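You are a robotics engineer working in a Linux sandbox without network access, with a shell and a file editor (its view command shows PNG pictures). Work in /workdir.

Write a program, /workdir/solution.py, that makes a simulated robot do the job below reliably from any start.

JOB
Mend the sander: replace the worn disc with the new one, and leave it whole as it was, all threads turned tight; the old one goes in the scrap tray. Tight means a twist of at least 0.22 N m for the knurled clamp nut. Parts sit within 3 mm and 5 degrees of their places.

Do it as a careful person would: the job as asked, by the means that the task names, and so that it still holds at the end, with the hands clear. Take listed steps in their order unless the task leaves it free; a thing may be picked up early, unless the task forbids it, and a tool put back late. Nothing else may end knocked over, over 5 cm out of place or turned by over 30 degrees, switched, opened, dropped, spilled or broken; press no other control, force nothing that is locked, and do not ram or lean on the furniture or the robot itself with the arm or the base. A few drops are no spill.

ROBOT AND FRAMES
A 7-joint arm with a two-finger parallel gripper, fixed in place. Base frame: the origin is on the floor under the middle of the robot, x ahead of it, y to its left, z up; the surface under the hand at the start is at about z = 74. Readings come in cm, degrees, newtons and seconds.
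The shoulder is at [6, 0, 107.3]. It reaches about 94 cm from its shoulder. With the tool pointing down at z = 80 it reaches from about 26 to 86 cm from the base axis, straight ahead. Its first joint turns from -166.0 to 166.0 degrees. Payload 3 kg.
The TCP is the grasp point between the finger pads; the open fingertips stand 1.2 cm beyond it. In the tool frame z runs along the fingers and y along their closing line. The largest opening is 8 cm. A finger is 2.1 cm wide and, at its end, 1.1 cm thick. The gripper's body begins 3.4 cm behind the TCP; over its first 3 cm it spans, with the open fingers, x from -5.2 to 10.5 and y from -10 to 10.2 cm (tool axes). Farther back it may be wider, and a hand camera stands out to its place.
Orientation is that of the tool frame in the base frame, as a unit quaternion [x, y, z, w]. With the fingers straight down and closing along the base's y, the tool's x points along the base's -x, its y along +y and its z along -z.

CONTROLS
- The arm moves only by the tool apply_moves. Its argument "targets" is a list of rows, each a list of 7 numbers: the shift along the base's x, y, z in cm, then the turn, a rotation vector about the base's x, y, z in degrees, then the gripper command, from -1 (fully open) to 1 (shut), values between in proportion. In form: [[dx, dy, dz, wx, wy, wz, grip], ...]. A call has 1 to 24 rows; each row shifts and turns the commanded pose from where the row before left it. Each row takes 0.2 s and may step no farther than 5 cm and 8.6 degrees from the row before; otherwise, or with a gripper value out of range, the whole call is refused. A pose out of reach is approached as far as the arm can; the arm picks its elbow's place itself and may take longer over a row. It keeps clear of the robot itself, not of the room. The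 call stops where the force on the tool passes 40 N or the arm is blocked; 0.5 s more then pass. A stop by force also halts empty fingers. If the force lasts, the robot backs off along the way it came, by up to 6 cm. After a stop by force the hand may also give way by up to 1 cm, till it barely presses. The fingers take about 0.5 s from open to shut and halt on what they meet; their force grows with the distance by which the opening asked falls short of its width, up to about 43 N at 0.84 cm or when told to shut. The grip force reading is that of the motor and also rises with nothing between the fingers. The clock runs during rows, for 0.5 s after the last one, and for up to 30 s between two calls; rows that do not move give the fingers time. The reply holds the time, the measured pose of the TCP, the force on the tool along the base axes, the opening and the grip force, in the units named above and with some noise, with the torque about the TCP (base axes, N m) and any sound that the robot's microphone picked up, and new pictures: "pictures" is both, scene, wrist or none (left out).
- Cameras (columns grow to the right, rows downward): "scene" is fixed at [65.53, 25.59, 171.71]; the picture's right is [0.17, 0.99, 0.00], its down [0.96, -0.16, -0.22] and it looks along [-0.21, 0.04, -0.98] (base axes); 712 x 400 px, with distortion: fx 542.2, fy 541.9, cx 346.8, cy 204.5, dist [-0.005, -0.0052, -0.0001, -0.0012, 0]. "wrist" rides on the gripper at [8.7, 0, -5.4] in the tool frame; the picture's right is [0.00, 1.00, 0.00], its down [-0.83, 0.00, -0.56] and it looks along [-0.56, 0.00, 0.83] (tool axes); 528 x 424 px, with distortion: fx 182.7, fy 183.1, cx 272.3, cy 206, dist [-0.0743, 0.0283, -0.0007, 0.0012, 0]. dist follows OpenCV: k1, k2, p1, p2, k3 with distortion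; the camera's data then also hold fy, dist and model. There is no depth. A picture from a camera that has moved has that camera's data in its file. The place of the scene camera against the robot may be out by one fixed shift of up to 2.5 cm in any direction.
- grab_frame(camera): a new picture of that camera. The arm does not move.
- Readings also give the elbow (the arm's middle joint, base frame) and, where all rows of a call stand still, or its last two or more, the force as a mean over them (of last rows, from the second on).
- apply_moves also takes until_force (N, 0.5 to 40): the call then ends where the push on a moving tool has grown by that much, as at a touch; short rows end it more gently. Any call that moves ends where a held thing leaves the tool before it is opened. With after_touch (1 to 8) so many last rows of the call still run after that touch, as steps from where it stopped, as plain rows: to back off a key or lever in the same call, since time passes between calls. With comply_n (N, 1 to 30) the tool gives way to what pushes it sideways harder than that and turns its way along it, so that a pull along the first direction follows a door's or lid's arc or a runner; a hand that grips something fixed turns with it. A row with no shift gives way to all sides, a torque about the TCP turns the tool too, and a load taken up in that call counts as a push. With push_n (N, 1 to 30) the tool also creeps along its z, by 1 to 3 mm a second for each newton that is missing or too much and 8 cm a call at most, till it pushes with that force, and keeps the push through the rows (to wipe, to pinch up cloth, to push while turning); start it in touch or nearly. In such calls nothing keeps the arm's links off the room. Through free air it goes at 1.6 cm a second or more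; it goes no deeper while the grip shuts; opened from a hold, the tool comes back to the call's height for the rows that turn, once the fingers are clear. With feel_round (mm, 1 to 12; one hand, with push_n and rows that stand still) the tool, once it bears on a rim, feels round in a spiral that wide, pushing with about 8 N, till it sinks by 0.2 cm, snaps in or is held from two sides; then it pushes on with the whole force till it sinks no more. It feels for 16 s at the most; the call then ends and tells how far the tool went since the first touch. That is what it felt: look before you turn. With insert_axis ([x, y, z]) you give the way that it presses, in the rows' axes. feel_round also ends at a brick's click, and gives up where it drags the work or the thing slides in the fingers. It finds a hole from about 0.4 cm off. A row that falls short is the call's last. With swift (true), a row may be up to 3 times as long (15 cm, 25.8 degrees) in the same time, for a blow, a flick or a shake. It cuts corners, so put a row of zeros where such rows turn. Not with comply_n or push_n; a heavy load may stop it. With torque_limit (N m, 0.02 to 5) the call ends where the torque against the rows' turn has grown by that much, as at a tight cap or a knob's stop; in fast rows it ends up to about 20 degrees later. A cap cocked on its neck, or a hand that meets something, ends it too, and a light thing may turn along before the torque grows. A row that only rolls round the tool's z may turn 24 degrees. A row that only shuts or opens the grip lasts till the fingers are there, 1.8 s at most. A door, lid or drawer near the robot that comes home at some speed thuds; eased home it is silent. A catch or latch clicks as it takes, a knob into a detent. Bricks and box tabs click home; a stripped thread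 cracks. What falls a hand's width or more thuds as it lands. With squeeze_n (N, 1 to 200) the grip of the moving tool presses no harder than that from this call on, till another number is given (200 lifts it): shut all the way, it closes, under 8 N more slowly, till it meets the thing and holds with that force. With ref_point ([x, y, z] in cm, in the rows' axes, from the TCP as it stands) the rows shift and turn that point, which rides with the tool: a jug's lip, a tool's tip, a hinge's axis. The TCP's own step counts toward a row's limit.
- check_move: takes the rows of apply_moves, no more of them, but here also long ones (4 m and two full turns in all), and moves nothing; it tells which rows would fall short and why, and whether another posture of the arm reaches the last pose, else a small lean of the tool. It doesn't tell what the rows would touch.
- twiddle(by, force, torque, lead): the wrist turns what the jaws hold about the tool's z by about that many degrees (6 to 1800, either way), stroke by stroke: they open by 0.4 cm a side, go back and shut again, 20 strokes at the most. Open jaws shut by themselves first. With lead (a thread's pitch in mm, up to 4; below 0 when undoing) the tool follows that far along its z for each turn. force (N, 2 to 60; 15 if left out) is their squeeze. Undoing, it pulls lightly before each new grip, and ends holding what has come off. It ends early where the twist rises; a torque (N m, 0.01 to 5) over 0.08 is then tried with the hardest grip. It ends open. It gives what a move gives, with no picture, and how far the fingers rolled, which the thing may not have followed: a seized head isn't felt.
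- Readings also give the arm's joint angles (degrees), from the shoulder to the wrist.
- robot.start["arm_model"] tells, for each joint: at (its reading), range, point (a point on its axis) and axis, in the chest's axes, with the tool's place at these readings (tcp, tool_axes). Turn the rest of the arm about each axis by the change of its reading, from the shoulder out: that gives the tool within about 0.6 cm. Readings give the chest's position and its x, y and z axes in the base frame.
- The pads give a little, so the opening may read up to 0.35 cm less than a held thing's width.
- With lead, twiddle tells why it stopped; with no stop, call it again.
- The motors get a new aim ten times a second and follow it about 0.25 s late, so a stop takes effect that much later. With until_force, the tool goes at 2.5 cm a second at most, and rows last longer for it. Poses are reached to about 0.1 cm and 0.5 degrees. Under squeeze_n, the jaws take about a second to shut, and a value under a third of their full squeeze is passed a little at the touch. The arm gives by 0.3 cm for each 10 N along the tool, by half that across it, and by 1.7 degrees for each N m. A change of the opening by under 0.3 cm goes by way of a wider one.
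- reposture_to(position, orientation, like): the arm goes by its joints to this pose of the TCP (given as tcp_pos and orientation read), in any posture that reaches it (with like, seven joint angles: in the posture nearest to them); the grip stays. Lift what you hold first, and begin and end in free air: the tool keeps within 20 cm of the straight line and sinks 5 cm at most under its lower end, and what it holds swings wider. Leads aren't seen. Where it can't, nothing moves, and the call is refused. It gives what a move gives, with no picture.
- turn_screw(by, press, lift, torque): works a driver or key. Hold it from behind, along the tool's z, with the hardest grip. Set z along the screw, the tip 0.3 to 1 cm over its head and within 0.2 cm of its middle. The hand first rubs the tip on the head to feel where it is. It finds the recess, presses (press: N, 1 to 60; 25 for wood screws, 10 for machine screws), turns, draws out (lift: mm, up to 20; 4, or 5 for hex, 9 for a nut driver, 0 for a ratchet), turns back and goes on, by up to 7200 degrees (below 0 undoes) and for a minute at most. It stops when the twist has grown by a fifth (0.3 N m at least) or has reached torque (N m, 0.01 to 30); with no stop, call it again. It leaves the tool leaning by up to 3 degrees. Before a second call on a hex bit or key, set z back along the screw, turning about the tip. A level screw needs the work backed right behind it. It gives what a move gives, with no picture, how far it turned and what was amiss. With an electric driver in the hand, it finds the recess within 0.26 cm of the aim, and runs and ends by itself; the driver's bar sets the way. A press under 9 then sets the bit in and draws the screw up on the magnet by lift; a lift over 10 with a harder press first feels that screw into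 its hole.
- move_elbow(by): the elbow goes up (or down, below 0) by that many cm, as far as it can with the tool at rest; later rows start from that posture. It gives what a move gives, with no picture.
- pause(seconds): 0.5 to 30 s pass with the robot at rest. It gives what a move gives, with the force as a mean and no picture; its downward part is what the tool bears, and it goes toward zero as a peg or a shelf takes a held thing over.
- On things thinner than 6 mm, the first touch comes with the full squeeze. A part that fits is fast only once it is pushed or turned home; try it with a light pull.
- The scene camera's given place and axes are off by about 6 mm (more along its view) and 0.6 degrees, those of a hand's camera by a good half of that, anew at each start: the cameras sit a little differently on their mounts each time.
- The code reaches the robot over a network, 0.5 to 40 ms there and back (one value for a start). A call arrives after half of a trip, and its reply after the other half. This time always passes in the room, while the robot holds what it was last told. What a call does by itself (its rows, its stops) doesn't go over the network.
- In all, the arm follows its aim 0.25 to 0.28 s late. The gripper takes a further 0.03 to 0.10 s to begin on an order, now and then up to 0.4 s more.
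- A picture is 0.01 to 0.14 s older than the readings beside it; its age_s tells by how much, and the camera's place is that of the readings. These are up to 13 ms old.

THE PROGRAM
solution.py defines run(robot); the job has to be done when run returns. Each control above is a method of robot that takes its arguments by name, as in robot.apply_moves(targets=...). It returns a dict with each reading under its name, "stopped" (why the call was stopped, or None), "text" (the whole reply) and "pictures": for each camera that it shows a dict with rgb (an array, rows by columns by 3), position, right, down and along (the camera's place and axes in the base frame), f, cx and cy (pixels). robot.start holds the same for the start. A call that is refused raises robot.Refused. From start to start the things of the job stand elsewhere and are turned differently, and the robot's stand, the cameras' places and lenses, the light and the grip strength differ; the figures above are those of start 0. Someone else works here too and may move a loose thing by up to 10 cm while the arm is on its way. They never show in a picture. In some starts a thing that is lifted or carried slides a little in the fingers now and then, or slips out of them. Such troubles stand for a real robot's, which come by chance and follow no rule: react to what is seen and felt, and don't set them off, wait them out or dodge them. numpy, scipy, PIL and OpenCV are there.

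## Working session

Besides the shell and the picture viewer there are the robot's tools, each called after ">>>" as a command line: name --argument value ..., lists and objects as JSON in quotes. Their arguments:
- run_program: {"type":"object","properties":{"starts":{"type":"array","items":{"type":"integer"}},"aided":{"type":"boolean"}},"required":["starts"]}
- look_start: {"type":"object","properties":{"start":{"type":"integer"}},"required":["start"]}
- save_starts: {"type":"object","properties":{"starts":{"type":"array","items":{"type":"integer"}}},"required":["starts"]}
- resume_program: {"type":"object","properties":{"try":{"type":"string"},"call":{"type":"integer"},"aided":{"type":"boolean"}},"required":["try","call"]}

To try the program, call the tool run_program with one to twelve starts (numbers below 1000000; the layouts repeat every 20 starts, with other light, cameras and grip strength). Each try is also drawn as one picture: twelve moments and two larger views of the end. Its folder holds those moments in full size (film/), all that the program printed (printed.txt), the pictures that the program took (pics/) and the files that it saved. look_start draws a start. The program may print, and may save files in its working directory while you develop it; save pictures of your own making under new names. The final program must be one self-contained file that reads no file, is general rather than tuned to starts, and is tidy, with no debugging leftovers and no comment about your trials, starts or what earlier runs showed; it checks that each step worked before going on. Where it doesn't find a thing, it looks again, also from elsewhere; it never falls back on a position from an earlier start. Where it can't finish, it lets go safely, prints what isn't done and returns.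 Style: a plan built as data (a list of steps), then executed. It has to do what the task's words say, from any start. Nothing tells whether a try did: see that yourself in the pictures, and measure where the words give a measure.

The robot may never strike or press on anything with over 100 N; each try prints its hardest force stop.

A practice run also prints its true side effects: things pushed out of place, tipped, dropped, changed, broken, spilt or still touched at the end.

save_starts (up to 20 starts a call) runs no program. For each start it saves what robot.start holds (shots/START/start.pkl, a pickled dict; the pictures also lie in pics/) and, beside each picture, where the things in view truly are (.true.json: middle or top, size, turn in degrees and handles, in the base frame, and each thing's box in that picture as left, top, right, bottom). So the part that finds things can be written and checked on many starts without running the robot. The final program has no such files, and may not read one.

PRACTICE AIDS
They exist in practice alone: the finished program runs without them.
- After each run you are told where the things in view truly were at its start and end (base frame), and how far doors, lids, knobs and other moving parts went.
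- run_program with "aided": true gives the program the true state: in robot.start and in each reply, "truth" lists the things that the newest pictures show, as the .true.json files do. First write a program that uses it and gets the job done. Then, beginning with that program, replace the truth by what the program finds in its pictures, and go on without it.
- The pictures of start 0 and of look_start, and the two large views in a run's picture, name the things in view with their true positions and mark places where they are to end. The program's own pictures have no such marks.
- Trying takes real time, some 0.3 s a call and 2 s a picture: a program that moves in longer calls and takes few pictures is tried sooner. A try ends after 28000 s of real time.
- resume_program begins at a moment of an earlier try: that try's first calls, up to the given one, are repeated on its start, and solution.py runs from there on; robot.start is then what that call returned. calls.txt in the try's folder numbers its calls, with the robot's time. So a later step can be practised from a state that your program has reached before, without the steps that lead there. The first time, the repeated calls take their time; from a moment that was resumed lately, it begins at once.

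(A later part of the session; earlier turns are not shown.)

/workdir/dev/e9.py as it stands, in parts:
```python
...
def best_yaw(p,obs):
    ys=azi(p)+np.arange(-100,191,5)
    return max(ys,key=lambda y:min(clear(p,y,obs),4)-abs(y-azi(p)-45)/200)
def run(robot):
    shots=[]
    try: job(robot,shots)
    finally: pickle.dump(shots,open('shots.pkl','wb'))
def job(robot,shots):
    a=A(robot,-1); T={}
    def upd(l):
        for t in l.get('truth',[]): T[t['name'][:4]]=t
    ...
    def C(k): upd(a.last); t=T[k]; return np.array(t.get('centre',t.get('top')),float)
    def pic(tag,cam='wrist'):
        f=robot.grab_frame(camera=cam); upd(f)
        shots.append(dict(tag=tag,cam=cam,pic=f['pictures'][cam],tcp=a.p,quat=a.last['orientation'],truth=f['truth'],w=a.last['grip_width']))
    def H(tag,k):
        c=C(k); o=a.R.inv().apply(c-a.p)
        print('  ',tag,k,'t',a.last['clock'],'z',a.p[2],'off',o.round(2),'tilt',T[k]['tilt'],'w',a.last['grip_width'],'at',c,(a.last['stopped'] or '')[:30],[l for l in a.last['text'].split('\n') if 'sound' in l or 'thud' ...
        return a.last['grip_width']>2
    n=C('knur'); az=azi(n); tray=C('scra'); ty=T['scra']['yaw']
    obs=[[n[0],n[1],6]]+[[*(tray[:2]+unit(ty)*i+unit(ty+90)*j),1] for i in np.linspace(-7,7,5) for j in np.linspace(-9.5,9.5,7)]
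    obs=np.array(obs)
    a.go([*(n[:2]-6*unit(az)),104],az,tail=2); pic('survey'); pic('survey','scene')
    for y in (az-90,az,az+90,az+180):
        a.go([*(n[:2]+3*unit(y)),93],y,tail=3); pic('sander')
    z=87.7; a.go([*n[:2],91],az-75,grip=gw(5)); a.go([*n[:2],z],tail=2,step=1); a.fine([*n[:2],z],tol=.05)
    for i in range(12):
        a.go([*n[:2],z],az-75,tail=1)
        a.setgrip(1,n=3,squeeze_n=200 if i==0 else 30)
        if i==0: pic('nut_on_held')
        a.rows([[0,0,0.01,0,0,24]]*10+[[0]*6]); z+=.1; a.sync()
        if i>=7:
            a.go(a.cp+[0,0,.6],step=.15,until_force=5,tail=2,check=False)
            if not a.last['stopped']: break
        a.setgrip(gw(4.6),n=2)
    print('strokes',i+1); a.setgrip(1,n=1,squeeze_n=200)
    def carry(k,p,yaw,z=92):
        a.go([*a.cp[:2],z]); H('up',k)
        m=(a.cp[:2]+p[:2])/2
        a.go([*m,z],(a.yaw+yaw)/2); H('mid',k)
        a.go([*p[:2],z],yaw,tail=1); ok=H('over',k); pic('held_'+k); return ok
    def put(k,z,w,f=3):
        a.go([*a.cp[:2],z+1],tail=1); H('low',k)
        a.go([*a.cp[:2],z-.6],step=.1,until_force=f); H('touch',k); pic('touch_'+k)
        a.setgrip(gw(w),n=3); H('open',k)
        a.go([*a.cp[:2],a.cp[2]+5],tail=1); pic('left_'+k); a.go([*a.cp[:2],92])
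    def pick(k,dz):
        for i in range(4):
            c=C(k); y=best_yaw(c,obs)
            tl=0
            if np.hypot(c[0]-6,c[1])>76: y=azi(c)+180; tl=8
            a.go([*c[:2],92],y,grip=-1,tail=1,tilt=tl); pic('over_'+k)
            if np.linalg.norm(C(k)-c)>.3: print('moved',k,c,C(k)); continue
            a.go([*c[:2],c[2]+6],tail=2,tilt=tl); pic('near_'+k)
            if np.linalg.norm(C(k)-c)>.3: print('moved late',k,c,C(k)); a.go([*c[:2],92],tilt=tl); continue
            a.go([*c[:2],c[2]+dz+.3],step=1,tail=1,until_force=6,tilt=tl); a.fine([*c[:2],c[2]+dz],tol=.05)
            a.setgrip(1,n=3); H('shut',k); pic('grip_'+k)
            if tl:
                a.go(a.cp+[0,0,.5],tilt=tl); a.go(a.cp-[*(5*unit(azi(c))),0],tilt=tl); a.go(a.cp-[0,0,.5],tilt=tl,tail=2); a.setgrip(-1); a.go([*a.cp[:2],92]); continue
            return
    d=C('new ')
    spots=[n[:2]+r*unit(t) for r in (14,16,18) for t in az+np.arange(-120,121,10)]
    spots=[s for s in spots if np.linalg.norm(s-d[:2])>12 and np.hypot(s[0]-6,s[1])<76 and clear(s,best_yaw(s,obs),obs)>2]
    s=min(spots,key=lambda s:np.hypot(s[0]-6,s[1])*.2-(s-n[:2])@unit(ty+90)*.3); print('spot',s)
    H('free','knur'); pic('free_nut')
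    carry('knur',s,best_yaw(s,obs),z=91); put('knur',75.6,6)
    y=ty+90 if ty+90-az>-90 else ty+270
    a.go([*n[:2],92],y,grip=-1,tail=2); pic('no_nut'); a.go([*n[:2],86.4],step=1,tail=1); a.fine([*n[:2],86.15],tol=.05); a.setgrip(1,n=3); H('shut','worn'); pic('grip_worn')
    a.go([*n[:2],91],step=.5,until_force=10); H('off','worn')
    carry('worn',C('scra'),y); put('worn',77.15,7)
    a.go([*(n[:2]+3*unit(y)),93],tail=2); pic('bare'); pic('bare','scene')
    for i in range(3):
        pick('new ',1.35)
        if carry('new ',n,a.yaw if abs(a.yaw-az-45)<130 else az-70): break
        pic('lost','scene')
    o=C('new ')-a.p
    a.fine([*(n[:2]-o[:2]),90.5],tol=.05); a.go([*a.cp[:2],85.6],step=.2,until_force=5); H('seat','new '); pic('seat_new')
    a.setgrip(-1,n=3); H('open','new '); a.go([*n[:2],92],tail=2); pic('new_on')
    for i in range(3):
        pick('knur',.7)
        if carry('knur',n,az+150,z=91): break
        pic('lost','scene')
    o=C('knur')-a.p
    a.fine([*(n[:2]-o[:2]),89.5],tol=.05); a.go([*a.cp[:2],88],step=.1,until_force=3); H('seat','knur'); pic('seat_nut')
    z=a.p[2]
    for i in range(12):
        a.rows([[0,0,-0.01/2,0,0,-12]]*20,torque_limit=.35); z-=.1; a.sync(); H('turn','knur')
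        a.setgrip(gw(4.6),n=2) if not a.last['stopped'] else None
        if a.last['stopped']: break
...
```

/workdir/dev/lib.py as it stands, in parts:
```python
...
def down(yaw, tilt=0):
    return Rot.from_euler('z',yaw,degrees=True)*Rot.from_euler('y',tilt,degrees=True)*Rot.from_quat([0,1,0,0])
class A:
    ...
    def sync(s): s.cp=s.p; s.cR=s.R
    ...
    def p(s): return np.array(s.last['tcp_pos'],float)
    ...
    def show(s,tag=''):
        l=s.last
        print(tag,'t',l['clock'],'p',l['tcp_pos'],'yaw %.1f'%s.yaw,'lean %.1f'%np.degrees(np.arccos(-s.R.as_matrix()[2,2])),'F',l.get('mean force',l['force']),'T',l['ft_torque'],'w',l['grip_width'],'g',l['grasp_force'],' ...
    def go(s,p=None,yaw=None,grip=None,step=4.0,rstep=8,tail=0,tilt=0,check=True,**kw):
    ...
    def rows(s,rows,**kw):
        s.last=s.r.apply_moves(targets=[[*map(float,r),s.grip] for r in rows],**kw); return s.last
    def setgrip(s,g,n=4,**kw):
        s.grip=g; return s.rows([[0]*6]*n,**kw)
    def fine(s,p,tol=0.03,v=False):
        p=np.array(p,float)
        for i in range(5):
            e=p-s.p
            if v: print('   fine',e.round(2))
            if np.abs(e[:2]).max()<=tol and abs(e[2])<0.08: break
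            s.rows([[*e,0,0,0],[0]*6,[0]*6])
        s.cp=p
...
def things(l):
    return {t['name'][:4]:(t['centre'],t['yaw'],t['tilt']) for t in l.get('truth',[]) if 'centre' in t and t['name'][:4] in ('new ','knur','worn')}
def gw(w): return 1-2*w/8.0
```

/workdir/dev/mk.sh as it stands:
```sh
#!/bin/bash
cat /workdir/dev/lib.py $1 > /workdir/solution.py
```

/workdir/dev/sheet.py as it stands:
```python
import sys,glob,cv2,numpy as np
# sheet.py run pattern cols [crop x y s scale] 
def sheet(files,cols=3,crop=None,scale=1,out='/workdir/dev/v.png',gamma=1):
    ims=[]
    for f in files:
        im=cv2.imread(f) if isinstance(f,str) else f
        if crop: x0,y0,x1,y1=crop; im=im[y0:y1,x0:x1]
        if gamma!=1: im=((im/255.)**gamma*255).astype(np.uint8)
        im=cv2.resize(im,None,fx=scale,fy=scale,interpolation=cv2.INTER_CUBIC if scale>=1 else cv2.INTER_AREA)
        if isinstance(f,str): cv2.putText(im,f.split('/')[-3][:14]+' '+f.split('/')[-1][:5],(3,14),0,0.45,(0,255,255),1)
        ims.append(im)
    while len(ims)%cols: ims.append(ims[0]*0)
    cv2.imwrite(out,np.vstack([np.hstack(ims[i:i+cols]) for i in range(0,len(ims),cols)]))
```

```bash
cd /workdir; grep -v "turn knur" runs/012_start3/printed.txt | cut -c1-150 | head -22;  grep -v "turn knur" runs/012_start4/printed.txt | cut -c1-150 | head -22; grep -h "moved\|strokes" runs/012_start*/printed.txt; ls runs/012_start3
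```

```text
strokes 9
spot [59.34951222 43.5845052 ]
   free knur t 138.5 z 89.12 off [-0.03 -0.01  0.52] tilt 0 w 3.31 at [48.9 29.  88.6]  []
   up knur t 139.4 z 91.01 off [0.06 0.01 0.51] tilt 0 w 3.31 at [49.  29.  90.5]  []
   mid knur t 140.5 z 91.06 off [0.03 0.01 0.56] tilt 0 w 3.31 at [54.2 36.4 90.5]  []
   over knur t 141.8 z 91.03 off [0.01 0.01 0.53] tilt 0 w 3.31 at [59.4 43.6 90.5]  []
   low knur t 143.4 z 76.65 off [-0.02  0.01  0.55] tilt 0 w 3.31 at [59.3 43.6 76.1]  []
   touch knur t 146.8 z 75.43 off [ 0.03 -0.01  0.53] tilt 0 w 3.31 at [59.4 43.6 74.9] stopped in row 15: the force o []
   open knur t 148.1 z 75.43 off [ 0.03 -0.01  0.53] tilt 0 w 6.02 at [59.4 43.6 74.9]  []
   shut worn t 159.8 z 86.12 off [-0.04 -0.01  1.32] tilt 0 w 4.29 at [48.8 29.  84.8]  []
   off worn t 162.4 z 91.0 off [-0.05  0.02  1.3 ] tilt 0 w 4.29 at [48.8 29.  89.7]  []
   up worn t 163.1 z 91.97 off [ 0.02 -0.05  1.37] tilt 0 w 4.29 at [48.8 28.9 90.6]  []
   mid worn t 164.4 z 92.03 off [-0.07  0.03  1.33] tilt 0 w 4.29 at [55.4 21.6 90.7]  []
   over worn t 165.7 z 91.95 off [ 0.01 -0.03  1.35] tilt 0 w 4.29 at [62.2 14.1 90.6]  []
   low worn t 167.2 z 78.07 off [-0.02 -0.08  1.37] tilt 0 w 4.29 at [62.2 14.1 76.7]  []
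   touch worn t 169.9 z 77.37 off [ 0.03 -0.03  1.37] tilt 0 w 4.29 at [62.2 14.1 76. ] stopped in row 11: the force o []
   open worn t 171.2 z 77.41 off [-0.05  0.05  1.61] tilt 0 w 7.03 at [62.2 14.2 75.8]  []
   shut new  t 186.7 z 76.76 off [0.03 0.02 1.36] tilt 0 w 4.27 at [38.6 40.3 75.4]  []
   up new  t 188.9 z 92.01 off [ 0.12 -0.47 16.61] tilt 0 w 0.01 at [38.1 40.  75.4] stopped in row 4: the held thi ['heard: thud']
   mid new  t 189.9 z 92.04 off [7.730e+00 1.000e-02 1.665e+01] tilt 0 w 0.01 at [38.1 40.  75.4]  []
   over new  t 191.1 z 92.01 off [15.38  0.51 16.63] tilt 0 w 0.01 at [38.1 40.  75.4]  []
   shut new  t 199.2 z 76.74 off [-0.01  0.03  1.34] tilt 0 w 4.31 at [38.2 40.  75.4]  []
strokes 9
spot [51.80857902 51.38162031]
   free knur t 141.8 z 89.1 off [ 0.04 -0.02  0.5 ] tilt 0 w 3.24 at [38.2 39.6 88.6]  []
   up knur t 142.7 z 90.99 off [ 0.03 -0.01  0.49] tilt 0 w 3.24 at [38.2 39.7 90.5]  []
   mid knur t 143.8 z 91.04 off [0.01 0.03 0.54] tilt 0 w 3.24 at [45.  45.6 90.5]  []
   over knur t 145.2 z 90.97 off [-0.03 -0.04  0.47] tilt 0 w 3.24 at [51.8 51.5 90.5]  []
   low knur t 146.7 z 76.65 off [ 0.07 -0.    0.55] tilt 0 w 3.24 at [51.9 51.5 76.1]  []
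   touch knur t 150.4 z 75.42 off [ 0.05 -0.03  0.52] tilt 0 w 3.24 at [51.9 51.5 74.9] stopped in row 16: the force o []
   open knur t 151.7 z 75.41 off [ 0.09 -0.12  0.51] tilt 0 w 5.96 at [51.9 51.5 74.9]  []
   shut worn t 166.2 z 86.17 off [ 0.   -0.04  1.37] tilt 0 w 4.29 at [38.2 39.6 84.8]  []
   off worn t 168.7 z 90.97 off [ 0.01 -0.03  1.37] tilt 0 w 4.29 at [38.2 39.5 89.6]  []
   up worn t 169.4 z 91.89 off [0.06 0.06 1.39] tilt 0 w 4.29 at [38.1 39.5 90.5]  []
   mid worn t 170.5 z 91.86 off [0.03 0.01 1.36] tilt 0 w 4.29 at [44.9 32.1 90.5]  []
   over worn t 171.8 z 91.93 off [-0.    0.03  1.53] tilt 0 w 4.28 at [51.5 24.9 90.4]  []
   low worn t 173.3 z 78.15 off [ 0.01 -0.    1.55] tilt 0 w 4.28 at [51.4 24.7 76.6]  []
   touch worn t 175.6 z 77.45 off [ 0.07 -0.02  1.55] tilt 0 w 4.28 at [51.5 24.7 75.9] stopped in row 9: the force on []
   open worn t 176.9 z 77.46 off [ 0.07 -0.02  1.66] tilt 0 w 7.01 at [51.5 24.7 75.8]  []
   shut new  t 191.2 z 76.81 off [ 0.07 -0.    1.41] tilt 0 w 4.17 at [19.  46.7 75.4]  []
   up new  t 192.6 z 92.05 off [ 0.03 -0.05  1.35] tilt 0 w 4.17 at [18.9 46.5 90.7]  []
   mid new  t 193.7 z 92.19 off [ 0.02 -0.03  1.39] tilt 0 w 4.17 at [28.6 43.1 90.8]  []
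   over new  t 195.0 z 92.06 off [0.02 0.07 1.36] tilt 0 w 4.17 at [38.2 39.2 90.7]  []
   seat new  t 201.0 z 88.73 off [0.06 0.02 1.43] tilt 0 w 4.17 at [38.3 39.7 87.3] stopped in row 11: the force o []
strokes 9
strokes 9
strokes 9
strokes 9
calls.txt
film
film.png
pics
printed.txt
shots.pkl
solution.py
```

```bash
cd /workdir; tail -1 runs/005_start0/calls.txt; cat > dev/e10.py <<'E'
def run(robot):
    a=A(robot,-1)
    n=np.array([55.86,36.06,87.1]); k=[71.5,38.9]
    def S(tag): print(tag,a.last['clock'],a.p,round(a.yaw,1),a.last['force'],a.last['joint angles'],things(a.last).get('knur'),(a.last['stopped'] or '')[:60])
    a.rows([[0,0,3,0,0,0]]*5)
    q=down(45).as_quat()
    a.last=robot.reposture_to(position=[50,36,102],orientation=list(map(float,q)),like=[40,10,0,115,0,55,-5]); a.sync(); S('re')
    a.go([k[0],k[1],92],190);a.go([k[0],k[1],79],tail=2,grip=gw(5),pictures='wrist'); S('o')
    a.go([k[0],k[1],75.6],step=1,until_force=5); a.fine([k[0],k[1],75.6]); a.setgrip(1,pictures='wrist',squeeze_n=200); S('g')
    a.go([k[0],k[1],91]); a.go([n[0],n[1],91],170,tail=2,pictures='wrist'); S('over')
    o=np.array(things(a.last)['knur'][0])-a.p
    a.fine([*(n[:2]-o[:2]),89.5],tol=.05); a.go([*a.cp[:2],88],step=.1,until_force=3,pictures='wrist'); S('seat')
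    z=a.p[2]
    for i in range(3):
        a.rows([[0,0,0,0,0,-12]]*15,torque_limit=.35,push_n=3); S('turn'); a.sync()
        a.setgrip(gw(5),n=2); z=a.p[2]
        a.go([*n[:2],z],170,tail=1); a.fine([*n[:2],z],tol=.05); a.setgrip(1,n=3)
    a.sync();a.go(a.cp+[0,0,.6],step=.15,until_force=5,tail=2,check=False,pictures='wrist'); S('pull')
E
dev/mk.sh dev/e10.py
```

```text
51 245.5 s apply_moves
```

>>> resume_program --try "005_start0" --call 51 --aided true

```text
start 0: the program crashed; ended at 267 s after 12 calls; force stops 4, the hardest at 48 N; side effects: none; picture: runs/013_start0/film.png
truly, at the start (base frame, cm): new disc middle [48.7, 47.2, 75.4], turned -78.0 degrees; knurled clamp nut middle [55.9, 36.1, 87.1], turned -45.0 degrees; worn disc middle [55.9, 36.1, 84.8], turned -45.0 degrees; scrap tray top [69.3, 21.2, 74.4], turned -45.0 degrees
truly, at the end (base frame, cm): new disc middle [48.7, 47.2, 75.4], turned -78.0 degrees; knurled clamp nut middle [67.6, 47.7, 74.9], turned 52.0 degrees; worn disc middle [55.8, 36.1, 84.8], turned -53.0 degrees; scrap tray top [69.2, 20.9, 74.4], turned -47.0 degrees; scrap tray middle [69.2, 20.9, 77.0], turned -47.0 degrees
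re 250.5 [ 50.03  35.98 102.  ] 44.9 [-0.5, -0.4, -0.3] [32.4, 6.7, 7.0, 118.0, -0.9, 55.6, -5.0] ([67.6, 47.7, 74.9], 52.0, 0) 
o 257.1 [71.5  38.73 78.89] 190.3 [1.4, -0.4, 0.5] [19.8, 61.9, 16.6, 65.5, -17.5, 55.2, -152.1] ([67.6, 47.7, 74.9], 52.0, 0) 
g 265.4 [71.92 38.99 76.8 ] 190.2 [0.7, 0.6, 6.3] [24.1, 66.1, 13.0, 59.7, -21.7, 57.7, -148.5] ([67.6, 47.7, 74.9], 52.0, 0) 
clock: 266.8
tcp_pos: [71.81, 39.06, 91.78]
orientation: [0.995, 0.089, 0.017, 0.048]
force: [0.0, -0.8, -0.8]
ft_torque: [0.0, -0.03, -0.03]
grip_width: 0.0
grasp_force: 33.7
joint angles: [22.1, 51.8, 16.1, 63.4, -19.8, 68.0, -150.1]
elbow: [32.61, 13.39, 120.46]
joints allow a turn about the tool's z of: [290.0, -60.0]
chest position: [0.02, 0.02, 107.3]
chest axes: [[1.0, 0.0, -0.0001], [0.0, 1.0, 0.0], [0.0001, 0.0, 1.0]]
stops so far: 4, the hardest at 48 N
Traceback (most recent call last):
  File "solution.py", line 67, in run
    a.go([k[0],k[1],91]); a.go([n[0],n[1],91],170,tail=2,pictures='wrist'); S('over')
    ~~~~^^^^^^^^^^^^^^^^
  File "solution.py", line 40, in go
    print(s.last['text']); raise RuntimeError('short')
                           ^^^^^^^^^^^^^^^^^^^^^^^^^^^
RuntimeError: short
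```

```bash
cd /workdir; python3 -c "
import sys,glob; sys.path.insert(0,'dev')
from sheet import *
f=sorted(glob.glob('runs/013_start0/pics/*wrist.png'));print(len(f))
g=sorted(glob.glob('runs/008_start0/pics/*wrist.png'))
sheet(f[-5:]+g[-9:-6],4,(215,200,335,325),3,gamma=.8)"
```

```text
2
```

View /workdir/dev/v.png

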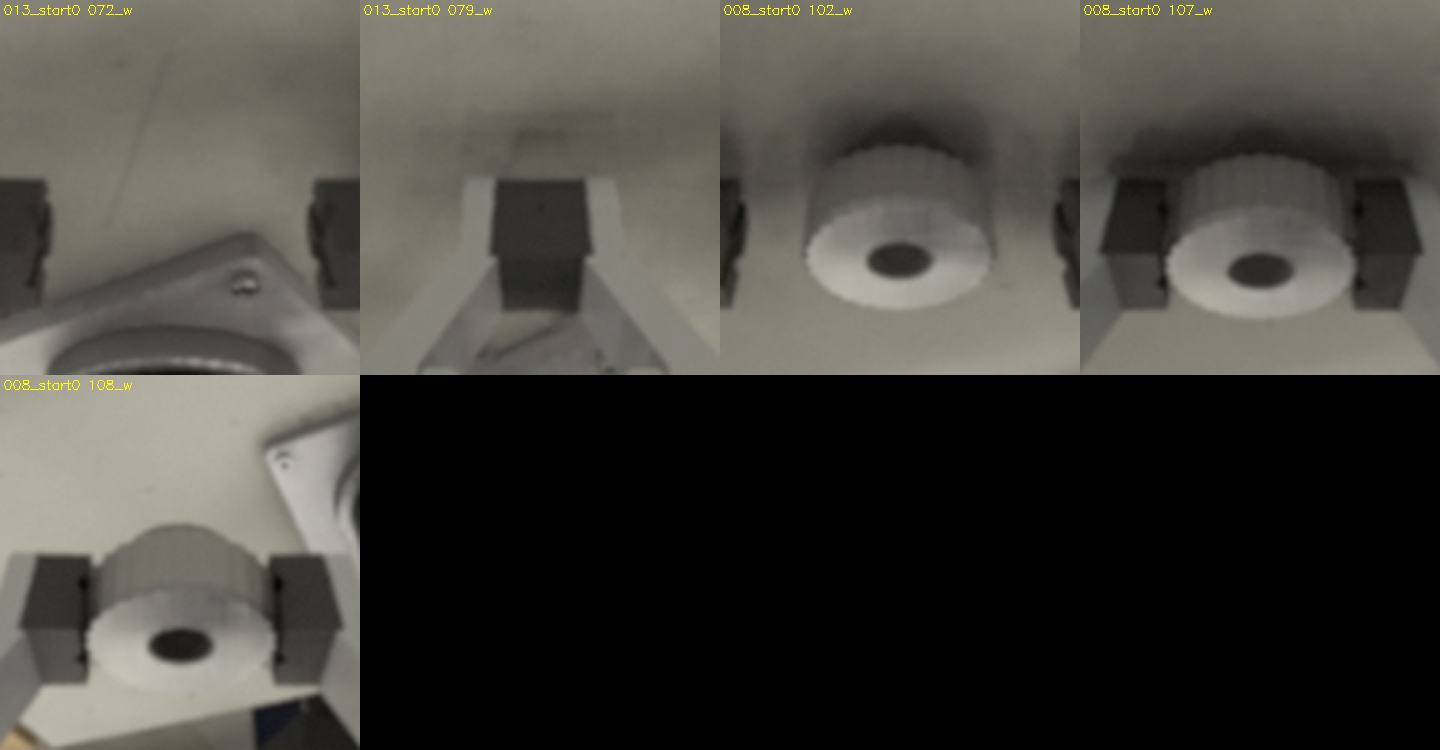

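```bash
cd /workdir; python3 - <<'E'
s=open('dev/e9.py').read()
s=s.replace("""    shots=[]
    try: job(robot,shots)
    finally: pickle.dump(shots,open('shots.pkl','wb'))""","""    shots=[]
    import sys,traceback
    out=sys.stdout; sys.stdout=open('log.txt','w')
    try: job(robot,shots)
    except Exception as e: traceback.print_exc(file=sys.stdout); print(repr(e),file=out)
    finally: pickle.dump(shots,open('shots.pkl','wb')); sys.stdout.close(); sys.stdout=out""")
s=s.replace("""    for i in range(12):
        a.go([*n[:2],z],az-75,tail=1)
        a.setgrip(1,n=3,squeeze_n=200 if i==0 else 30)
        if i==0: pic('nut_on_held')
        a.rows([[0,0,0.01,0,0,24]]*10+[[0]*6]); z+=.1; a.sync()
        if i>=7:""","""    for i in range(16):
        a.go([*n[:2],z],az-45,tail=1); e=a.p-[*n[:2],z]; a.fine([*n[:2],z],tol=.06)
        a.setgrip(1,n=3,squeeze_n=200 if i==0 else 30)
        if i==0: pic('nut_on_held')
        a.rows([[0,0,0.075/9,0,0,20]]*9+[[0]*6],**({'comply_n':3} if i%2 else {})); z+=.075; a.sync(); a.show('undo %s'%e.round(2))
        if i>=9:""")
s=s.replace("a.setgrip(gw(4.6),n=2)\n    print","a.setgrip(gw(5.5),n=2)\n    print")
s=s.replace("a.go([*n[:2],91],az-75,grip=gw(5))","a.go([*n[:2],91],az-45,grip=gw(5.5))")
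s=s.replace("""c=C(k); y=best_yaw(c,obs)
""","""c=C(k); y=best_yaw(c,obs)
            if T[k]['tilt']>5 or c[2]>75.6:
                a.go([*c[:2],93],y,grip=-1,tail=1); pic('odd_'+k); pic('odd','scene'); raise RuntimeError('odd %s'%T[k])
""")
s=s.replace("""    carry('knur',s,best_yaw(s,obs),z=91); put('knur',75.6,6)""","""    if carry('knur',s,best_yaw(s,obs),z=90): put('knur',75.6,6)
    else: a.go([*a.cp[:2],93]); pic('lost'); pic('lost','scene')""")
s=s.replace("""    carry('worn',C('scra'),y); put('worn',77.15,7)""","""    if carry('worn',C('scra'),y,z=91): put('worn',77.15,7)
    else: a.go([*a.cp[:2],97]); pic('lost'); pic('lost','scene')""")
s=s.replace("a.go([*a.cp[:2],85.6],step=.2,until_force=5); H('seat','new '); pic('seat_new')","""a.go([*a.cp[:2],85.6],step=.2,until_force=5); H('seat','new '); pic('seat_new')
    if a.p[2]>86.6:
        a.rows([[0]*6]*6,push_n=8,feel_round=3); print(a.last['text'][-250:]); H('felt','new '); a.sync()""")
s=s.replace("""    for i in range(12):
        a.rows([[0,0,-0.01/2,0,0,-12]]*20,torque_limit=.35); z-=.1; a.sync(); H('turn','knur')
        a.setgrip(gw(4.6),n=2) if not a.last['stopped'] else None
        if a.last['stopped']: break
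        a.go([*n[:2],z],az+160,tail=1); a.setgrip(1,n=3)""","""    for i in range(16):
        a.rows([[0,0,-0.075/15,0,0,-12]]*15,torque_limit=.35); z-=.075; a.sync(); H('turn','knur'); a.show()
        a.setgrip(gw(5.5),n=2) if not a.last['stopped'] else None
        if a.last['stopped']: break
        a.go([*n[:2],z],az+135,tail=1); a.fine([*n[:2],z],tol=.06); a.setgrip(1,n=3)""")
s=s.replace("az+150,z=91","az+135,z=90")
open('dev/e9.py','w').write(s)
E
dev/mk.sh dev/e9.py
```

```text
(no output)
```

>>> run_program --starts '[5,6,7,8,9,10,11,12,13,14,15,17]' --aided true

```text
start 5: the program ran to its end; ended at 393 s after 208 calls; force stops 0; side effects: none; picture: runs/014_start5/film.png
truly, at the start (base frame, cm): new disc middle [41.2, 59.4, 75.4], turned -133.0 degrees; knurled clamp nut middle [52.3, 39.6, 87.1], turned -45.0 degrees; worn disc middle [52.3, 39.6, 84.8], turned -45.0 degrees; scrap tray top [65.8, 24.7, 74.4], turned -45.0 degrees
truly, at the end (base frame, cm): new disc middle [52.3, 39.6, 84.8], turned -133.0 degrees; knurled clamp nut middle [52.3, 39.6, 87.1], turned 80.0 degrees; worn disc middle [65.8, 24.8, 75.8], turned -45.0 degrees; scrap tray top [65.7, 24.8, 74.4], turned -45.0 degrees; scrap tray middle [65.7, 24.8, 77.0], turned -45.0 degrees

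start 6: the program ran to its end; ended at 270 s after 161 calls; force stops 0; side effects: head disc new is still touched; head nut is still touched; picture: runs/014_start6/film.png
truly, at the start (base frame, cm): new disc middle [47.7, 48.0, 75.4], turned -28.0 degrees; knurled clamp nut middle [55.9, 36.1, 87.1], turned -45.0 degrees; worn disc middle [55.9, 36.1, 84.8], turned -45.0 degrees; scrap tray top [69.3, 21.2, 74.4], turned -45.0 degrees; scrap tray middle [69.3, 21.2, 77.0], turned -45.0 degrees
truly, at the end (base frame, cm): new disc middle [55.8, 36.0, 84.9], turned -25.0 degrees; knurled clamp nut middle [58.9, 48.3, 75.4], turned 23.0 degrees; worn disc middle [69.5, 21.3, 75.8], turned -45.0 degrees; scrap tray top [69.3, 21.2, 74.4], turned -45.0 degrees; scrap tray middle [69.3, 21.2, 77.0], turned -45.0 degrees
RuntimeError('short')

start 7: the program ran to its end; ended at 411 s after 223 calls; force stops 0; side effects: none; picture: runs/014_start7/film.png
truly, at the start (base frame, cm): new disc middle [41.6, 59.4, 75.4], turned -2.0 degrees; knurled clamp nut middle [48.8, 43.1, 87.1], turned -45.0 degrees; worn disc middle [48.8, 43.1, 84.8], turned -45.0 degrees; scrap tray top [62.2, 28.3, 74.4], turned -45.0 degrees
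truly, at the end (base frame, cm): new disc middle [48.8, 43.1, 84.8], turned -3.0 degrees; knurled clamp nut middle [48.8, 43.1, 87.1], turned 79.0 degrees; worn disc middle [62.2, 28.3, 75.8], turned -45.0 degrees; scrap tray top [62.2, 28.3, 74.4], turned -45.0 degrees; scrap tray middle [62.2, 28.3, 77.0], turned -45.0 degrees
solution.py:23: RuntimeWarning: invalid value encountered in arccos
  print(tag,'t',l['clock'],'p',l['tcp_pos'],'yaw %.1f'%s.yaw,'lean %.1f'%np.degrees(np.arccos(-s.R.as_matrix()[2,2])),'F',l.get('mean force',l['force']),'T',l['ft_torque'],'w',l['grip_width'],'g',l['grasp_force'],'j7',l['joint angles'][6],'stop',(l['stopped'] or '')[:40],l.get('sound',''))

start 8: the program ran to its end; ended at 428 s after 227 calls; force stops 0; side effects: none; picture: runs/014_start8/film.png
truly, at the start (base frame, cm): new disc middle [34.3, 37.5, 75.4], turned 35.0 degrees; knurled clamp nut middle [48.8, 29.0, 87.1], turned -45.0 degrees; worn disc middle [48.8, 29.0, 84.8], turned -45.0 degrees; scrap tray top [62.2, 14.1, 74.4], turned -45.0 degrees
truly, at the end (base frame, cm): new disc middle [48.8, 29.0, 84.8], turned 36.0 degrees; knurled clamp nut middle [48.8, 29.0, 87.1], turned 26.0 degrees; worn disc middle [62.2, 14.2, 75.8], turned -45.0 degrees; scrap tray top [62.2, 14.2, 74.4], turned -45.0 degrees; scrap tray middle [62.2, 14.2, 77.0], turned -45.0 degrees

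start 9: the program ran to its end; ended at 389 s after 202 calls; force stops 0; side effects: none; picture: runs/014_start9/film.png
truly, at the start (base frame, cm): new disc middle [38.8, 53.9, 75.4], turned 169.0 degrees; knurled clamp nut middle [45.3, 39.6, 87.1], turned -45.0 degrees; worn disc middle [45.3, 39.6, 84.8], turned -45.0 degrees; scrap tray top [58.7, 24.7, 74.4], turned -45.0 degrees
truly, at the end (base frame, cm): new disc middle [45.3, 39.6, 84.8], turned -174.0 degrees; knurled clamp nut middle [45.3, 39.6, 87.1], turned 78.0 degrees; worn disc middle [52.3, 30.1, 81.2], turned -30.0 degrees; scrap tray top [58.7, 24.7, 74.4], turned -45.0 degrees; scrap tray middle [58.7, 24.7, 77.0], turned -45.0 degrees
solution.py:23: RuntimeWarning: invalid value encountered in arccos
  print(tag,'t',l['clock'],'p',l['tcp_pos'],'yaw %.1f'%s.yaw,'lean %.1f'%np.degrees(np.arccos(-s.R.as_matrix()[2,2])),'F',l.get('mean force',l['force']),'T',l['ft_torque'],'w',l['grip_width'],'g',l['grasp_force'],'j7',l['joint angles'][6],'stop',(l['stopped'] or '')[:40],l.get('sound',''))

start 10: the program ran to its end; ended at 453 s after 249 calls; force stops 0; side effects: none; picture: runs/014_start10/film.png
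truly, at the start (base frame, cm): new disc middle [35.7, 60.5, 75.4], turned 157.0 degrees; knurled clamp nut middle [45.3, 46.7, 87.1], turned -45.0 degrees; worn disc middle [45.3, 46.7, 84.8], turned -45.0 degrees; scrap tray top [58.7, 31.8, 74.4], turned -45.0 degrees
truly, at the end (base frame, cm): new disc middle [45.2, 46.7, 84.8], turned 160.0 degrees; knurled clamp nut middle [45.3, 46.7, 87.1], turned 88.0 degrees; worn disc middle [58.7, 31.7, 75.8], turned -45.0 degrees; scrap tray middle [58.7, 31.8, 77.0], turned -45.0 degrees

start 11: the program ran to its end; ended at 404 s after 210 calls; force stops 0; side effects: none; picture: runs/014_start11/film.png
truly, at the start (base frame, cm): new disc middle [35.7, 51.8, 75.4], turned -40.0 degrees; knurled clamp nut middle [45.3, 32.5, 87.1], turned -45.0 degrees; worn disc middle [45.3, 32.5, 84.8], turned -45.0 degrees; scrap tray top [58.7, 17.7, 74.4], turned -45.0 degrees; scrap tray middle [58.7, 17.7, 77.0], turned -45.0 degrees
truly, at the end (base frame, cm): new disc middle [45.3, 32.6, 84.8], turned -33.0 degrees; knurled clamp nut middle [45.3, 32.5, 87.1], turned 73.0 degrees; worn disc middle [53.3, 24.3, 78.6], turned 167.0 degrees; scrap tray top [59.4, 17.1, 74.4], turned -46.0 degrees; scrap tray middle [59.4, 17.1, 77.0], turned -46.0 degrees

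start 12: the program ran to its end; ended at 423 s after 227 calls; force stops 0; side effects: none; picture: runs/014_start12/film.png
truly, at the start (base frame, cm): new disc middle [22.7, 42.0, 75.4], turned -105.0 degrees; knurled clamp nut middle [45.2, 32.5, 87.1], turned -45.0 degrees; worn disc middle [45.2, 32.5, 84.8], turned -45.0 degrees; scrap tray top [58.7, 17.7, 74.4], turned -45.0 degrees
truly, at the end (base frame, cm): new disc middle [45.2, 32.5, 84.8], turned -105.0 degrees; knurled clamp nut middle [45.2, 32.5, 87.1], turned 73.0 degrees; worn disc middle [58.8, 17.8, 75.8], turned -45.0 degrees; scrap tray top [58.7, 17.7, 74.4], turned -45.0 degrees; scrap tray middle [58.7, 17.7, 77.0], turned -45.0 degrees

start 13: the program ran to its end; ended at 419 s after 223 calls; force stops 1, the hardest at 41 N; side effects: none; picture: runs/014_start13/film.png
truly, at the start (base frame, cm): new disc middle [34.8, 51.1, 75.4], turned -89.0 degrees; knurled clamp nut middle [48.8, 43.1, 87.1], turned -45.0 degrees; worn disc middle [48.8, 43.1, 84.8], turned -45.0 degrees; scrap tray top [62.2, 28.3, 74.4], turned -45.0 degrees
truly, at the end (base frame, cm): new disc middle [48.8, 43.2, 84.8], turned -101.0 degrees; knurled clamp nut middle [48.8, 43.1, 87.1], turned 70.0 degrees; worn disc middle [62.2, 28.3, 75.8], turned -45.0 degrees; scrap tray top [62.2, 28.3, 74.4], turned -45.0 degrees; scrap tray middle [62.2, 28.3, 77.0], turned -45.0 degrees

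start 14: the program ran to its end; ended at 417 s after 215 calls; force stops 0; side effects: none; picture: runs/014_start14/film.png
truly, at the start (base frame, cm): new disc middle [32.2, 50.6, 75.4], turned 83.0 degrees; knurled clamp nut middle [45.3, 39.6, 87.1], turned -45.0 degrees; worn disc middle [45.3, 39.6, 84.8], turned -45.0 degrees; scrap tray top [58.7, 24.7, 74.4], turned -45.0 degrees; scrap tray middle [58.7, 24.7, 77.0], turned -45.0 degrees
truly, at the end (base frame, cm): new disc middle [45.2, 39.6, 84.8], turned 83.0 degrees; knurled clamp nut middle [45.3, 39.6, 87.1], turned 40.0 degrees; worn disc middle [58.6, 24.8, 75.8], turned -53.0 degrees; scrap tray top [58.7, 24.8, 74.4], turned -45.0 degrees; scrap tray middle [58.7, 24.8, 77.0], turned -45.0 degrees
solution.py:23: RuntimeWarning: invalid value encountered in arccos
  print(tag,'t',l['clock'],'p',l['tcp_pos'],'yaw %.1f'%s.yaw,'lean %.1f'%np.degrees(np.arccos(-s.R.as_matrix()[2,2])),'F',l.get('mean force',l['force']),'T',l['ft_torque'],'w',l['grip_width'],'g',l['grasp_force'],'j7',l['joint angles'][6],'stop',(l['stopped'] or '')[:40],l.get('sound',''))

start 15: the program ran to its end; ended at 393 s after 204 calls; force stops 0; side effects: none; picture: runs/014_start15/film.png
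truly, at the start (base frame, cm): new disc middle [37.5, -4.9, 75.4], turned 76.0 degrees; knurled clamp nut middle [50.0, -9.0, 87.1], turned -90.0 degrees; worn disc middle [50.0, -9.0, 84.8], turned -90.0 degrees; scrap tray top [49.0, -29.0, 74.4], turned -90.0 degrees; scrap tray middle [49.0, -29.0, 77.0], turned -90.0 degrees
truly, at the end (base frame, cm): new disc middle [50.0, -9.0, 84.8], turned 73.0 degrees; knurled clamp nut middle [50.0, -9.0, 87.1], turned 33.0 degrees; worn disc middle [49.0, -28.9, 75.8], turned -90.0 degrees; scrap tray top [49.0, -29.0, 74.4], turned -90.0 degrees; scrap tray middle [49.0, -29.0, 77.0], turned -90.0 degrees
solution.py:23: RuntimeWarning: invalid value encountered in arccos
  print(tag,'t',l['clock'],'p',l['tcp_pos'],'yaw %.1f'%s.yaw,'lean %.1f'%np.degrees(np.arccos(-s.R.as_matrix()[2,2])),'F',l.get('mean force',l['force']),'T',l['ft_torque'],'w',l['grip_width'],'g',l['grasp_force'],'j7',l['joint angles'][6],'stop',(l['stopped'] or '')[:40],l.get('sound',''))

start 17: the program ran to its end; ended at 392 s after 206 calls; force stops 0; side effects: none; picture: runs/014_start17/film.png
truly, at the start (base frame, cm): new disc middle [21.3, 37.5, 75.4], turned 99.0 degrees; knurled clamp nut middle [38.2, 32.5, 87.1], turned -45.0 degrees; worn disc middle [38.2, 32.5, 84.8], turned -45.0 degrees; scrap tray top [51.6, 17.7, 74.4], turned -45.0 degrees; scrap tray middle [51.6, 17.7, 77.0], turned -45.0 degrees
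truly, at the end (base frame, cm): new disc middle [38.2, 32.5, 84.8], turned 99.0 degrees; knurled clamp nut middle [38.2, 32.5, 87.1], turned -1.0 degrees; worn disc middle [51.6, 17.7, 75.8], turned -45.0 degrees; scrap tray top [51.6, 17.7, 74.4], turned -45.0 degrees; scrap tray middle [51.6, 17.7, 77.0], turned -45.0 degrees
```

```bash
cd /workdir; python3 - <<'E'
import glob,re
for f in sorted(glob.glob('runs/014_*/log.txt')):
    print(f)
    ref=None
    for l in open(f):
        if l.startswith('moved'): print('   ',l.strip()); continue
        m=re.match(r'\s+(\w+) (new |knur|worn) t (\S+) z (\S+) off \[(.*?)\] tilt (\d+) w (\S+) at (\[.*?\])(.*)',l)
        if not m: continue
        tag=m[1]; off=[float(x) for x in m[5].split()]
        if tag in('shut','free'): ref=off; t0=float(m[3]); lost=False; continue
        if tag in ('turn','open'): continue
        if tag=='felt': print('    felt',m[4],m[8]); continue
        if not lost and (max(abs(a-b) for a,b in zip(off,ref))>.16 or int(m[6])>1):
            print('   ',tag,m[2],'dt %.1f'%(float(m[3])-t0),'z',m[4],'ref',ref,'off',off,'tilt',m[6],'w',m[7],m[8],m[9][:60]); ref=off
            lost=float(m[7])<1
E
grep undo runs/014_start17/log.txt | cut -c1-150 | head -6; tail -32 runs/014_start6/log.txt | grep -v "^ *File\|^ *[~^]\|chest" | cut -c1-170 | head -14
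```

```text
runs/014_start10/log.txt
    moved late new  [35.7 60.5 75.4] [38.  66.7 75.4]
runs/014_start11/log.txt
    over knur dt 3.6 z 90.01 ref [0.05, 0.01, 0.49] off [0.1, -0.02, 0.81] tilt 0 w 3.25 [57.  46.4 89.2]   []
    mid worn dt 5.2 z 90.74 ref [-0.02, -0.04, 1.32] off [-0.41, -1.58, 12.13] tilt 108 w 0.01 [53.3 24.3 78.6]  stopped in row 3: the held thi []
    felt 86.15 [45.3 32.6 84.8]
    over knur dt 3.8 z 90.33 ref [-0.06, 0.0, 0.7] off [-0.01, -0.05, 1.13] tilt 0 w 3.23 [45.2 32.5 89.2]   []
runs/014_start12/log.txt
    mid knur dt 2.7 z 90.17 ref [-0.15, -0.0, 0.74] off [-0.12, -0.04, 1.07] tilt 0 w 3.19 [50.8 39.3 89.1]   []
runs/014_start13/log.txt
    over knur dt 4.0 z 90.0 ref [0.09, -0.02, 0.6] off [-0.03, 0.01, 1.1] tilt 1 w 3.22 [55.6 57.6 88.9]   []
    low knur dt 5.6 z 76.6 ref [-0.03, 0.01, 1.1] off [0.14, 0.02, 1.2] tilt 1 w 3.22 [55.6 57.7 75.4]   []
runs/014_start14/log.txt
    over worn dt 5.7 z 90.88 ref [0.1, -0.0, 1.28] off [0.04, -0.0, 1.48] tilt 0 w 4.27 [58.7 24.6 89.4]   []
    felt 86.06 [45.2 39.6 84.8]
runs/014_start15/log.txt
    moved late new  [37.5 -4.9 75.4] [ 37.6 -12.4  75.4]
runs/014_start17/log.txt
    seat knur dt 7.4 z 88.75 ref [-0.07, -0.04, 0.66] off [0.02, -0.06, 0.65] tilt 2 w 3.29 [38.2 32.6 88.1]  stopped in row 9: the force on []
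runs/014_start5/log.txt
runs/014_start6/log.txt
    moved late new  [47.7 48.  75.4] [46.3 53.5 75.4]
runs/014_start7/log.txt
runs/014_start8/log.txt
    felt 86.18 [48.8 29.  84.8]
runs/014_start9/log.txt
    mid worn dt 5.3 z 90.88 ref [0.03, -0.02, 1.34] off [1.23, -1.72, 9.67] tilt 17 w 0.01 [52.3 30.1 81.2]  stopped in row 3: the held thi []
    mid knur dt 2.7 z 89.96 ref [0.04, -0.02, 0.68] off [-0.0, -0.01, 1.16] tilt 0 w 3.23 [51.7 45.9 88.8]   []
undo [0.01 0.05 0.02] t 31.1 p [38.18, 32.53, 87.8] yaw 180.5 lean 0.1 F [-3.0, -2.7, 1.8] T [-0.02, -0.13, 0.02] w 3.23 g 32.9 j7 -128.6 stop  
undo [0.02 0.   0.06] t 41.8 p [38.13, 32.53, 87.93] yaw 180.3 lean 0.4 F [-0.3, -0.9, 1.2] T [0.02, -0.16, 0.0] w 3.26 g 33.1 j7 -128.9 stop  
undo [0.01 0.01 0.14] t 53.3 p [38.17, 32.52, 87.86] yaw 180.3 lean 0.3 F [-0.3, 0.5, -0.2] T [0.02, -0.03, 0.06] w 3.28 g 33.2 j7 -129.7 stop  
undo [-0.07  0.06 -0.04] t 65.1 p [38.12, 32.55, 88.09] yaw 180.5 lean 0.1 F [-1.6, 0.2, -0.5] T [-0.02, -0.02, 0.01] w 3.25 g 33.2 j7 -130.2 stop  
undo [-0.07  0.03  0.11] t 76.5 p [38.15, 32.53, 88.06] yaw 180.3 lean 0.2 F [0.5, 0.6, 0.1] T [0.0, -0.02, 0.05] w 3.25 g 33.2 j7 -129.9 stop  
undo [ 0.    0.   -0.01] t 87.2 p [38.18, 32.53, 88.14] yaw 180.6 lean 0.2 F [0.5, 0.7, -0.1] T [0.01, -0.02, -0.05] w 3.26 g 33.0 j7 -130.9 stop  
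   up new  t 236.0 z 91.77 off [-0.08  0.02  1.37] tilt 0 w 4.31 at [46.3 53.4 90.4]  []
   mid new  t 237.1 z 92.07 off [-0.05 -0.05  1.37] tilt 0 w 4.31 at [50.8 44.6 90.7]  []
   over new  t 238.5 z 92.24 off [-0.07  0.    1.34] tilt 0 w 4.31 at [55.9 35.9 90.9]  []
   seat new  t 248.5 z 86.15 off [-0.04  0.    1.35] tilt 0 w 4.31 at [55.8 36.1 84.8] stopped in row 24: the force o []
   open new  t 249.9 z 86.15 off [-0.04 -0.01  1.35] tilt 0 w 8.01 at [55.8 36.1 84.8]  []
   shut knur t 268.4 z 75.6 off [-0.04 -0.02  0.7 ] tilt 0 w 3.33 at [62.6 50.8 74.9]  []
clock: 270.1
tcp_pos: [58.93, 48.2, 76.09]
orientation: [0.922, 0.385, 0.037, -0.017]
force: [19.9, 25.0, -10.2]
ft_torque: [-1.38, 1.48, 1.65]
grip_width: 3.33
grasp_force: 28.5
joint angles: [14.1, 59.9, 34.5, 85.4, -43.3, 43.3, -160.2]
```

```bash
cd /workdir; tail -22 runs/014_start6/log.txt | grep -v "^ *[~^]\|chest" | cut -c1-250 | head -12; tail -8 runs/014_start6/calls.txt | tr '\n' ';'; python3 - <<'E'
import sys,glob,pickle; sys.path.insert(0,'dev')
from sheet import *
ims=[]
for s,tags in [(9,['lost','bare']),(11,['lost','bare']),(6,['near_knur','grip_knur'])]:
    for sh in pickle.load(open(f'runs/014_start{s}/shots.pkl','rb')):
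        if sh['tag'] in tags and (sh['cam']=='wrist' or sh['tag']=='bare'):
            im=sh['pic']['rgb'][:,:,::-1]
            if sh['cam']=='scene': im=cv2.resize(im[100:400,120:494],(528,424))
            ims.append(im.copy())
ims.append(cv2.resize(cv2.imread(sorted(glob.glob('runs/014_start6/film/*'))[-1]),(528,424)))
sheet(ims,3)
E
```

```text
ft_torque: [-1.38, 1.48, 1.65]
grip_width: 3.33
grasp_force: 28.5
joint angles: [14.1, 59.9, 34.5, 85.4, -43.3, 43.3, -160.2]
elbow: [34.99, 12.45, 117.5]
joints allow a turn about the tool's z of: [320.0, -60.0]
Traceback (most recent call last):
  File "solution.py", line 71, in run
    try: job(robot,shots)
  File "solution.py", line 153, in job
    pick('knur',.7)
  File "solution.py", line 128, in pick
154 263.4 s apply_moves;155 264.5 s apply_moves;156 265.7 s apply_moves;157 266.8 s apply_moves;158 268.4 s apply_moves;159 268.4 s grab_frame;160 269.2 s apply_moves;161 270.1 s apply_moves;
```

View /workdir/dev/v.png

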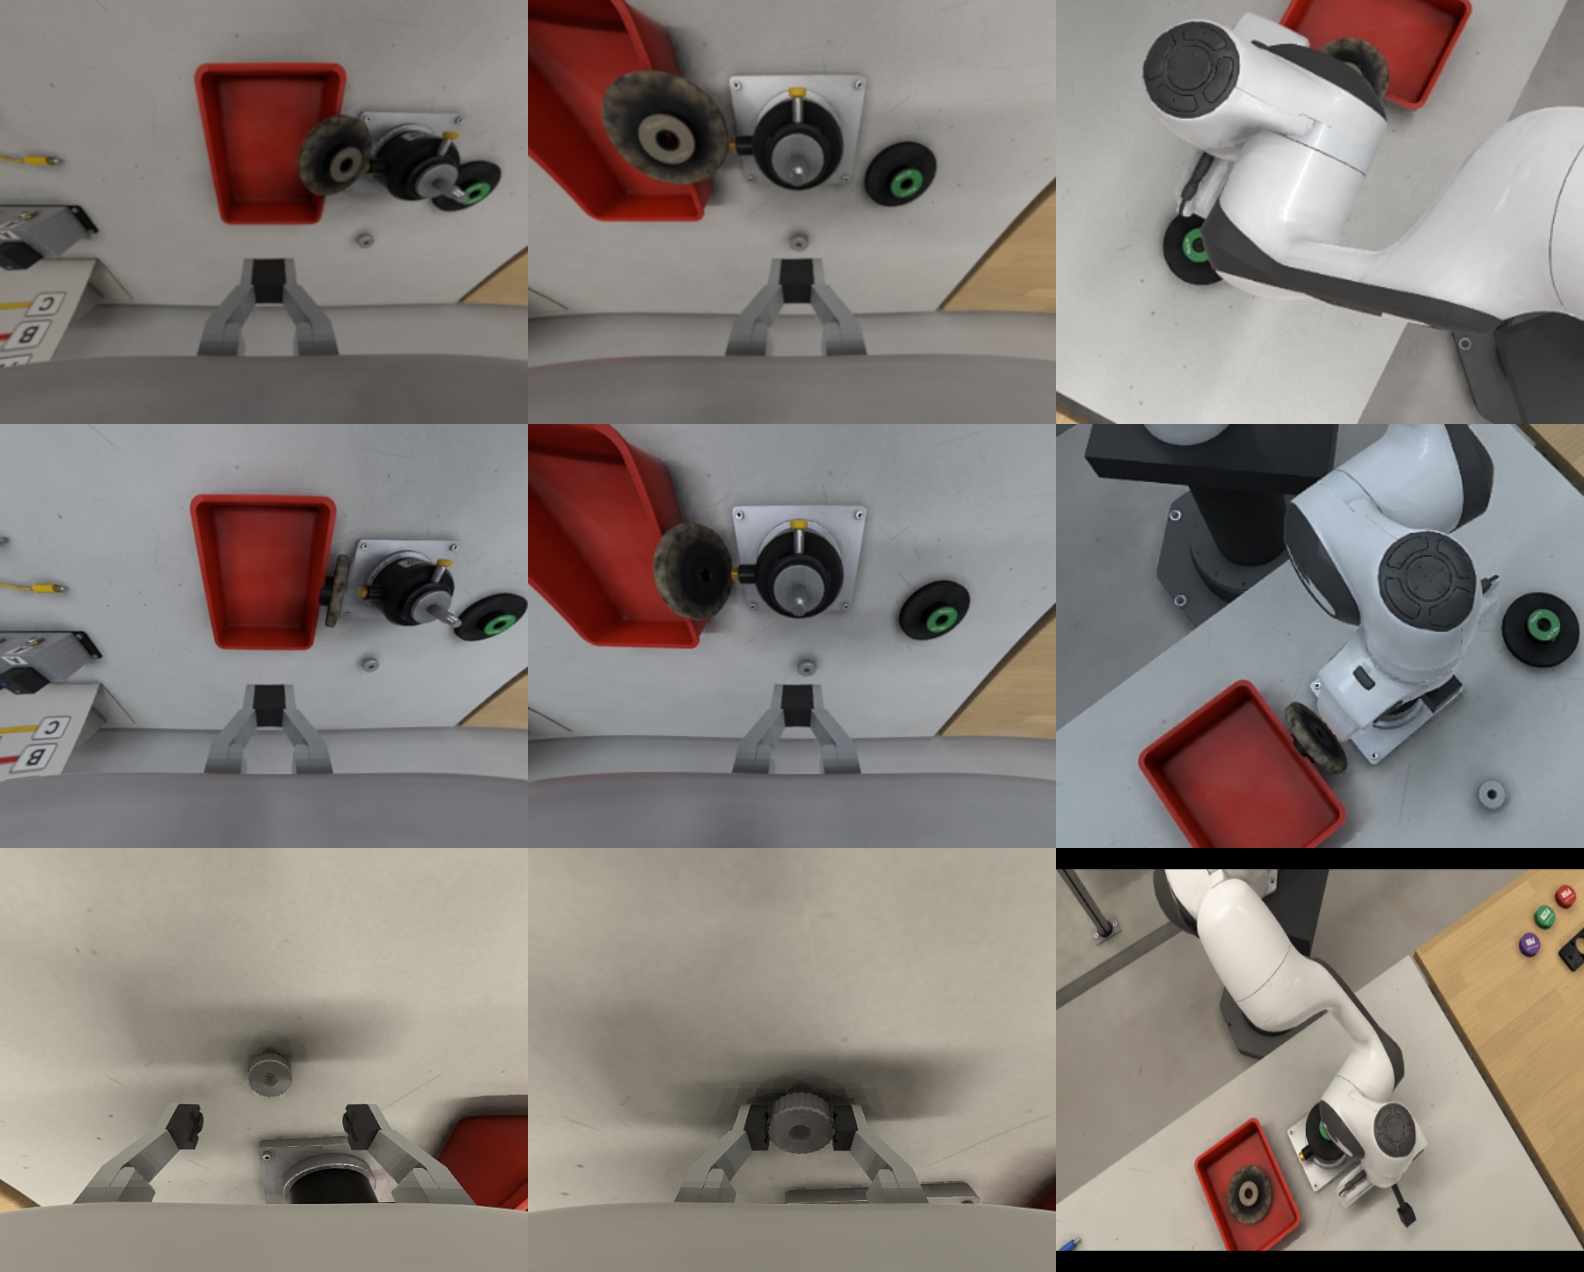

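```bash
cd /workdir; cat > dev/data.py <<'E'
import glob,pickle,numpy as np
def load(pat='runs/01[24]_start*/shots.pkl'):
    out={}
    for f in sorted(glob.glob('/workdir/'+pat)):
        out[int(f.split('start')[1].split('/')[0])]=pickle.load(open(f,'rb'))
    return out
def tr(sh,k):
    for t in sh['truth']:
        if t['name'][:4]==k and 'centre' in t: return np.array(t['centre'],float)
E
python3 - <<'E'
import sys; sys.path.insert(0,'dev')
from sheet import *; from data import *
D=load(); ims=[]
for s,S in D.items():
    a=[x for x in S if x['tag']=='near_knur'][0]['pic']['rgb'][185:265,232:312,::-1]
    b=[x for x in S if x['tag']=='over_knur'][0]['pic']['rgb'][125:175,247:297,::-1]
    c=[x for x in S if x['tag']=='sander'][s%4]['pic']['rgb'][70:220,197:347,::-1]
    ims.append(np.vstack([cv2.resize(i,(190,190),interpolation=cv2.INTER_CUBIC) for i in (a,b,c)]))
sheet(ims,8)
E
```

```text
(no output)
```

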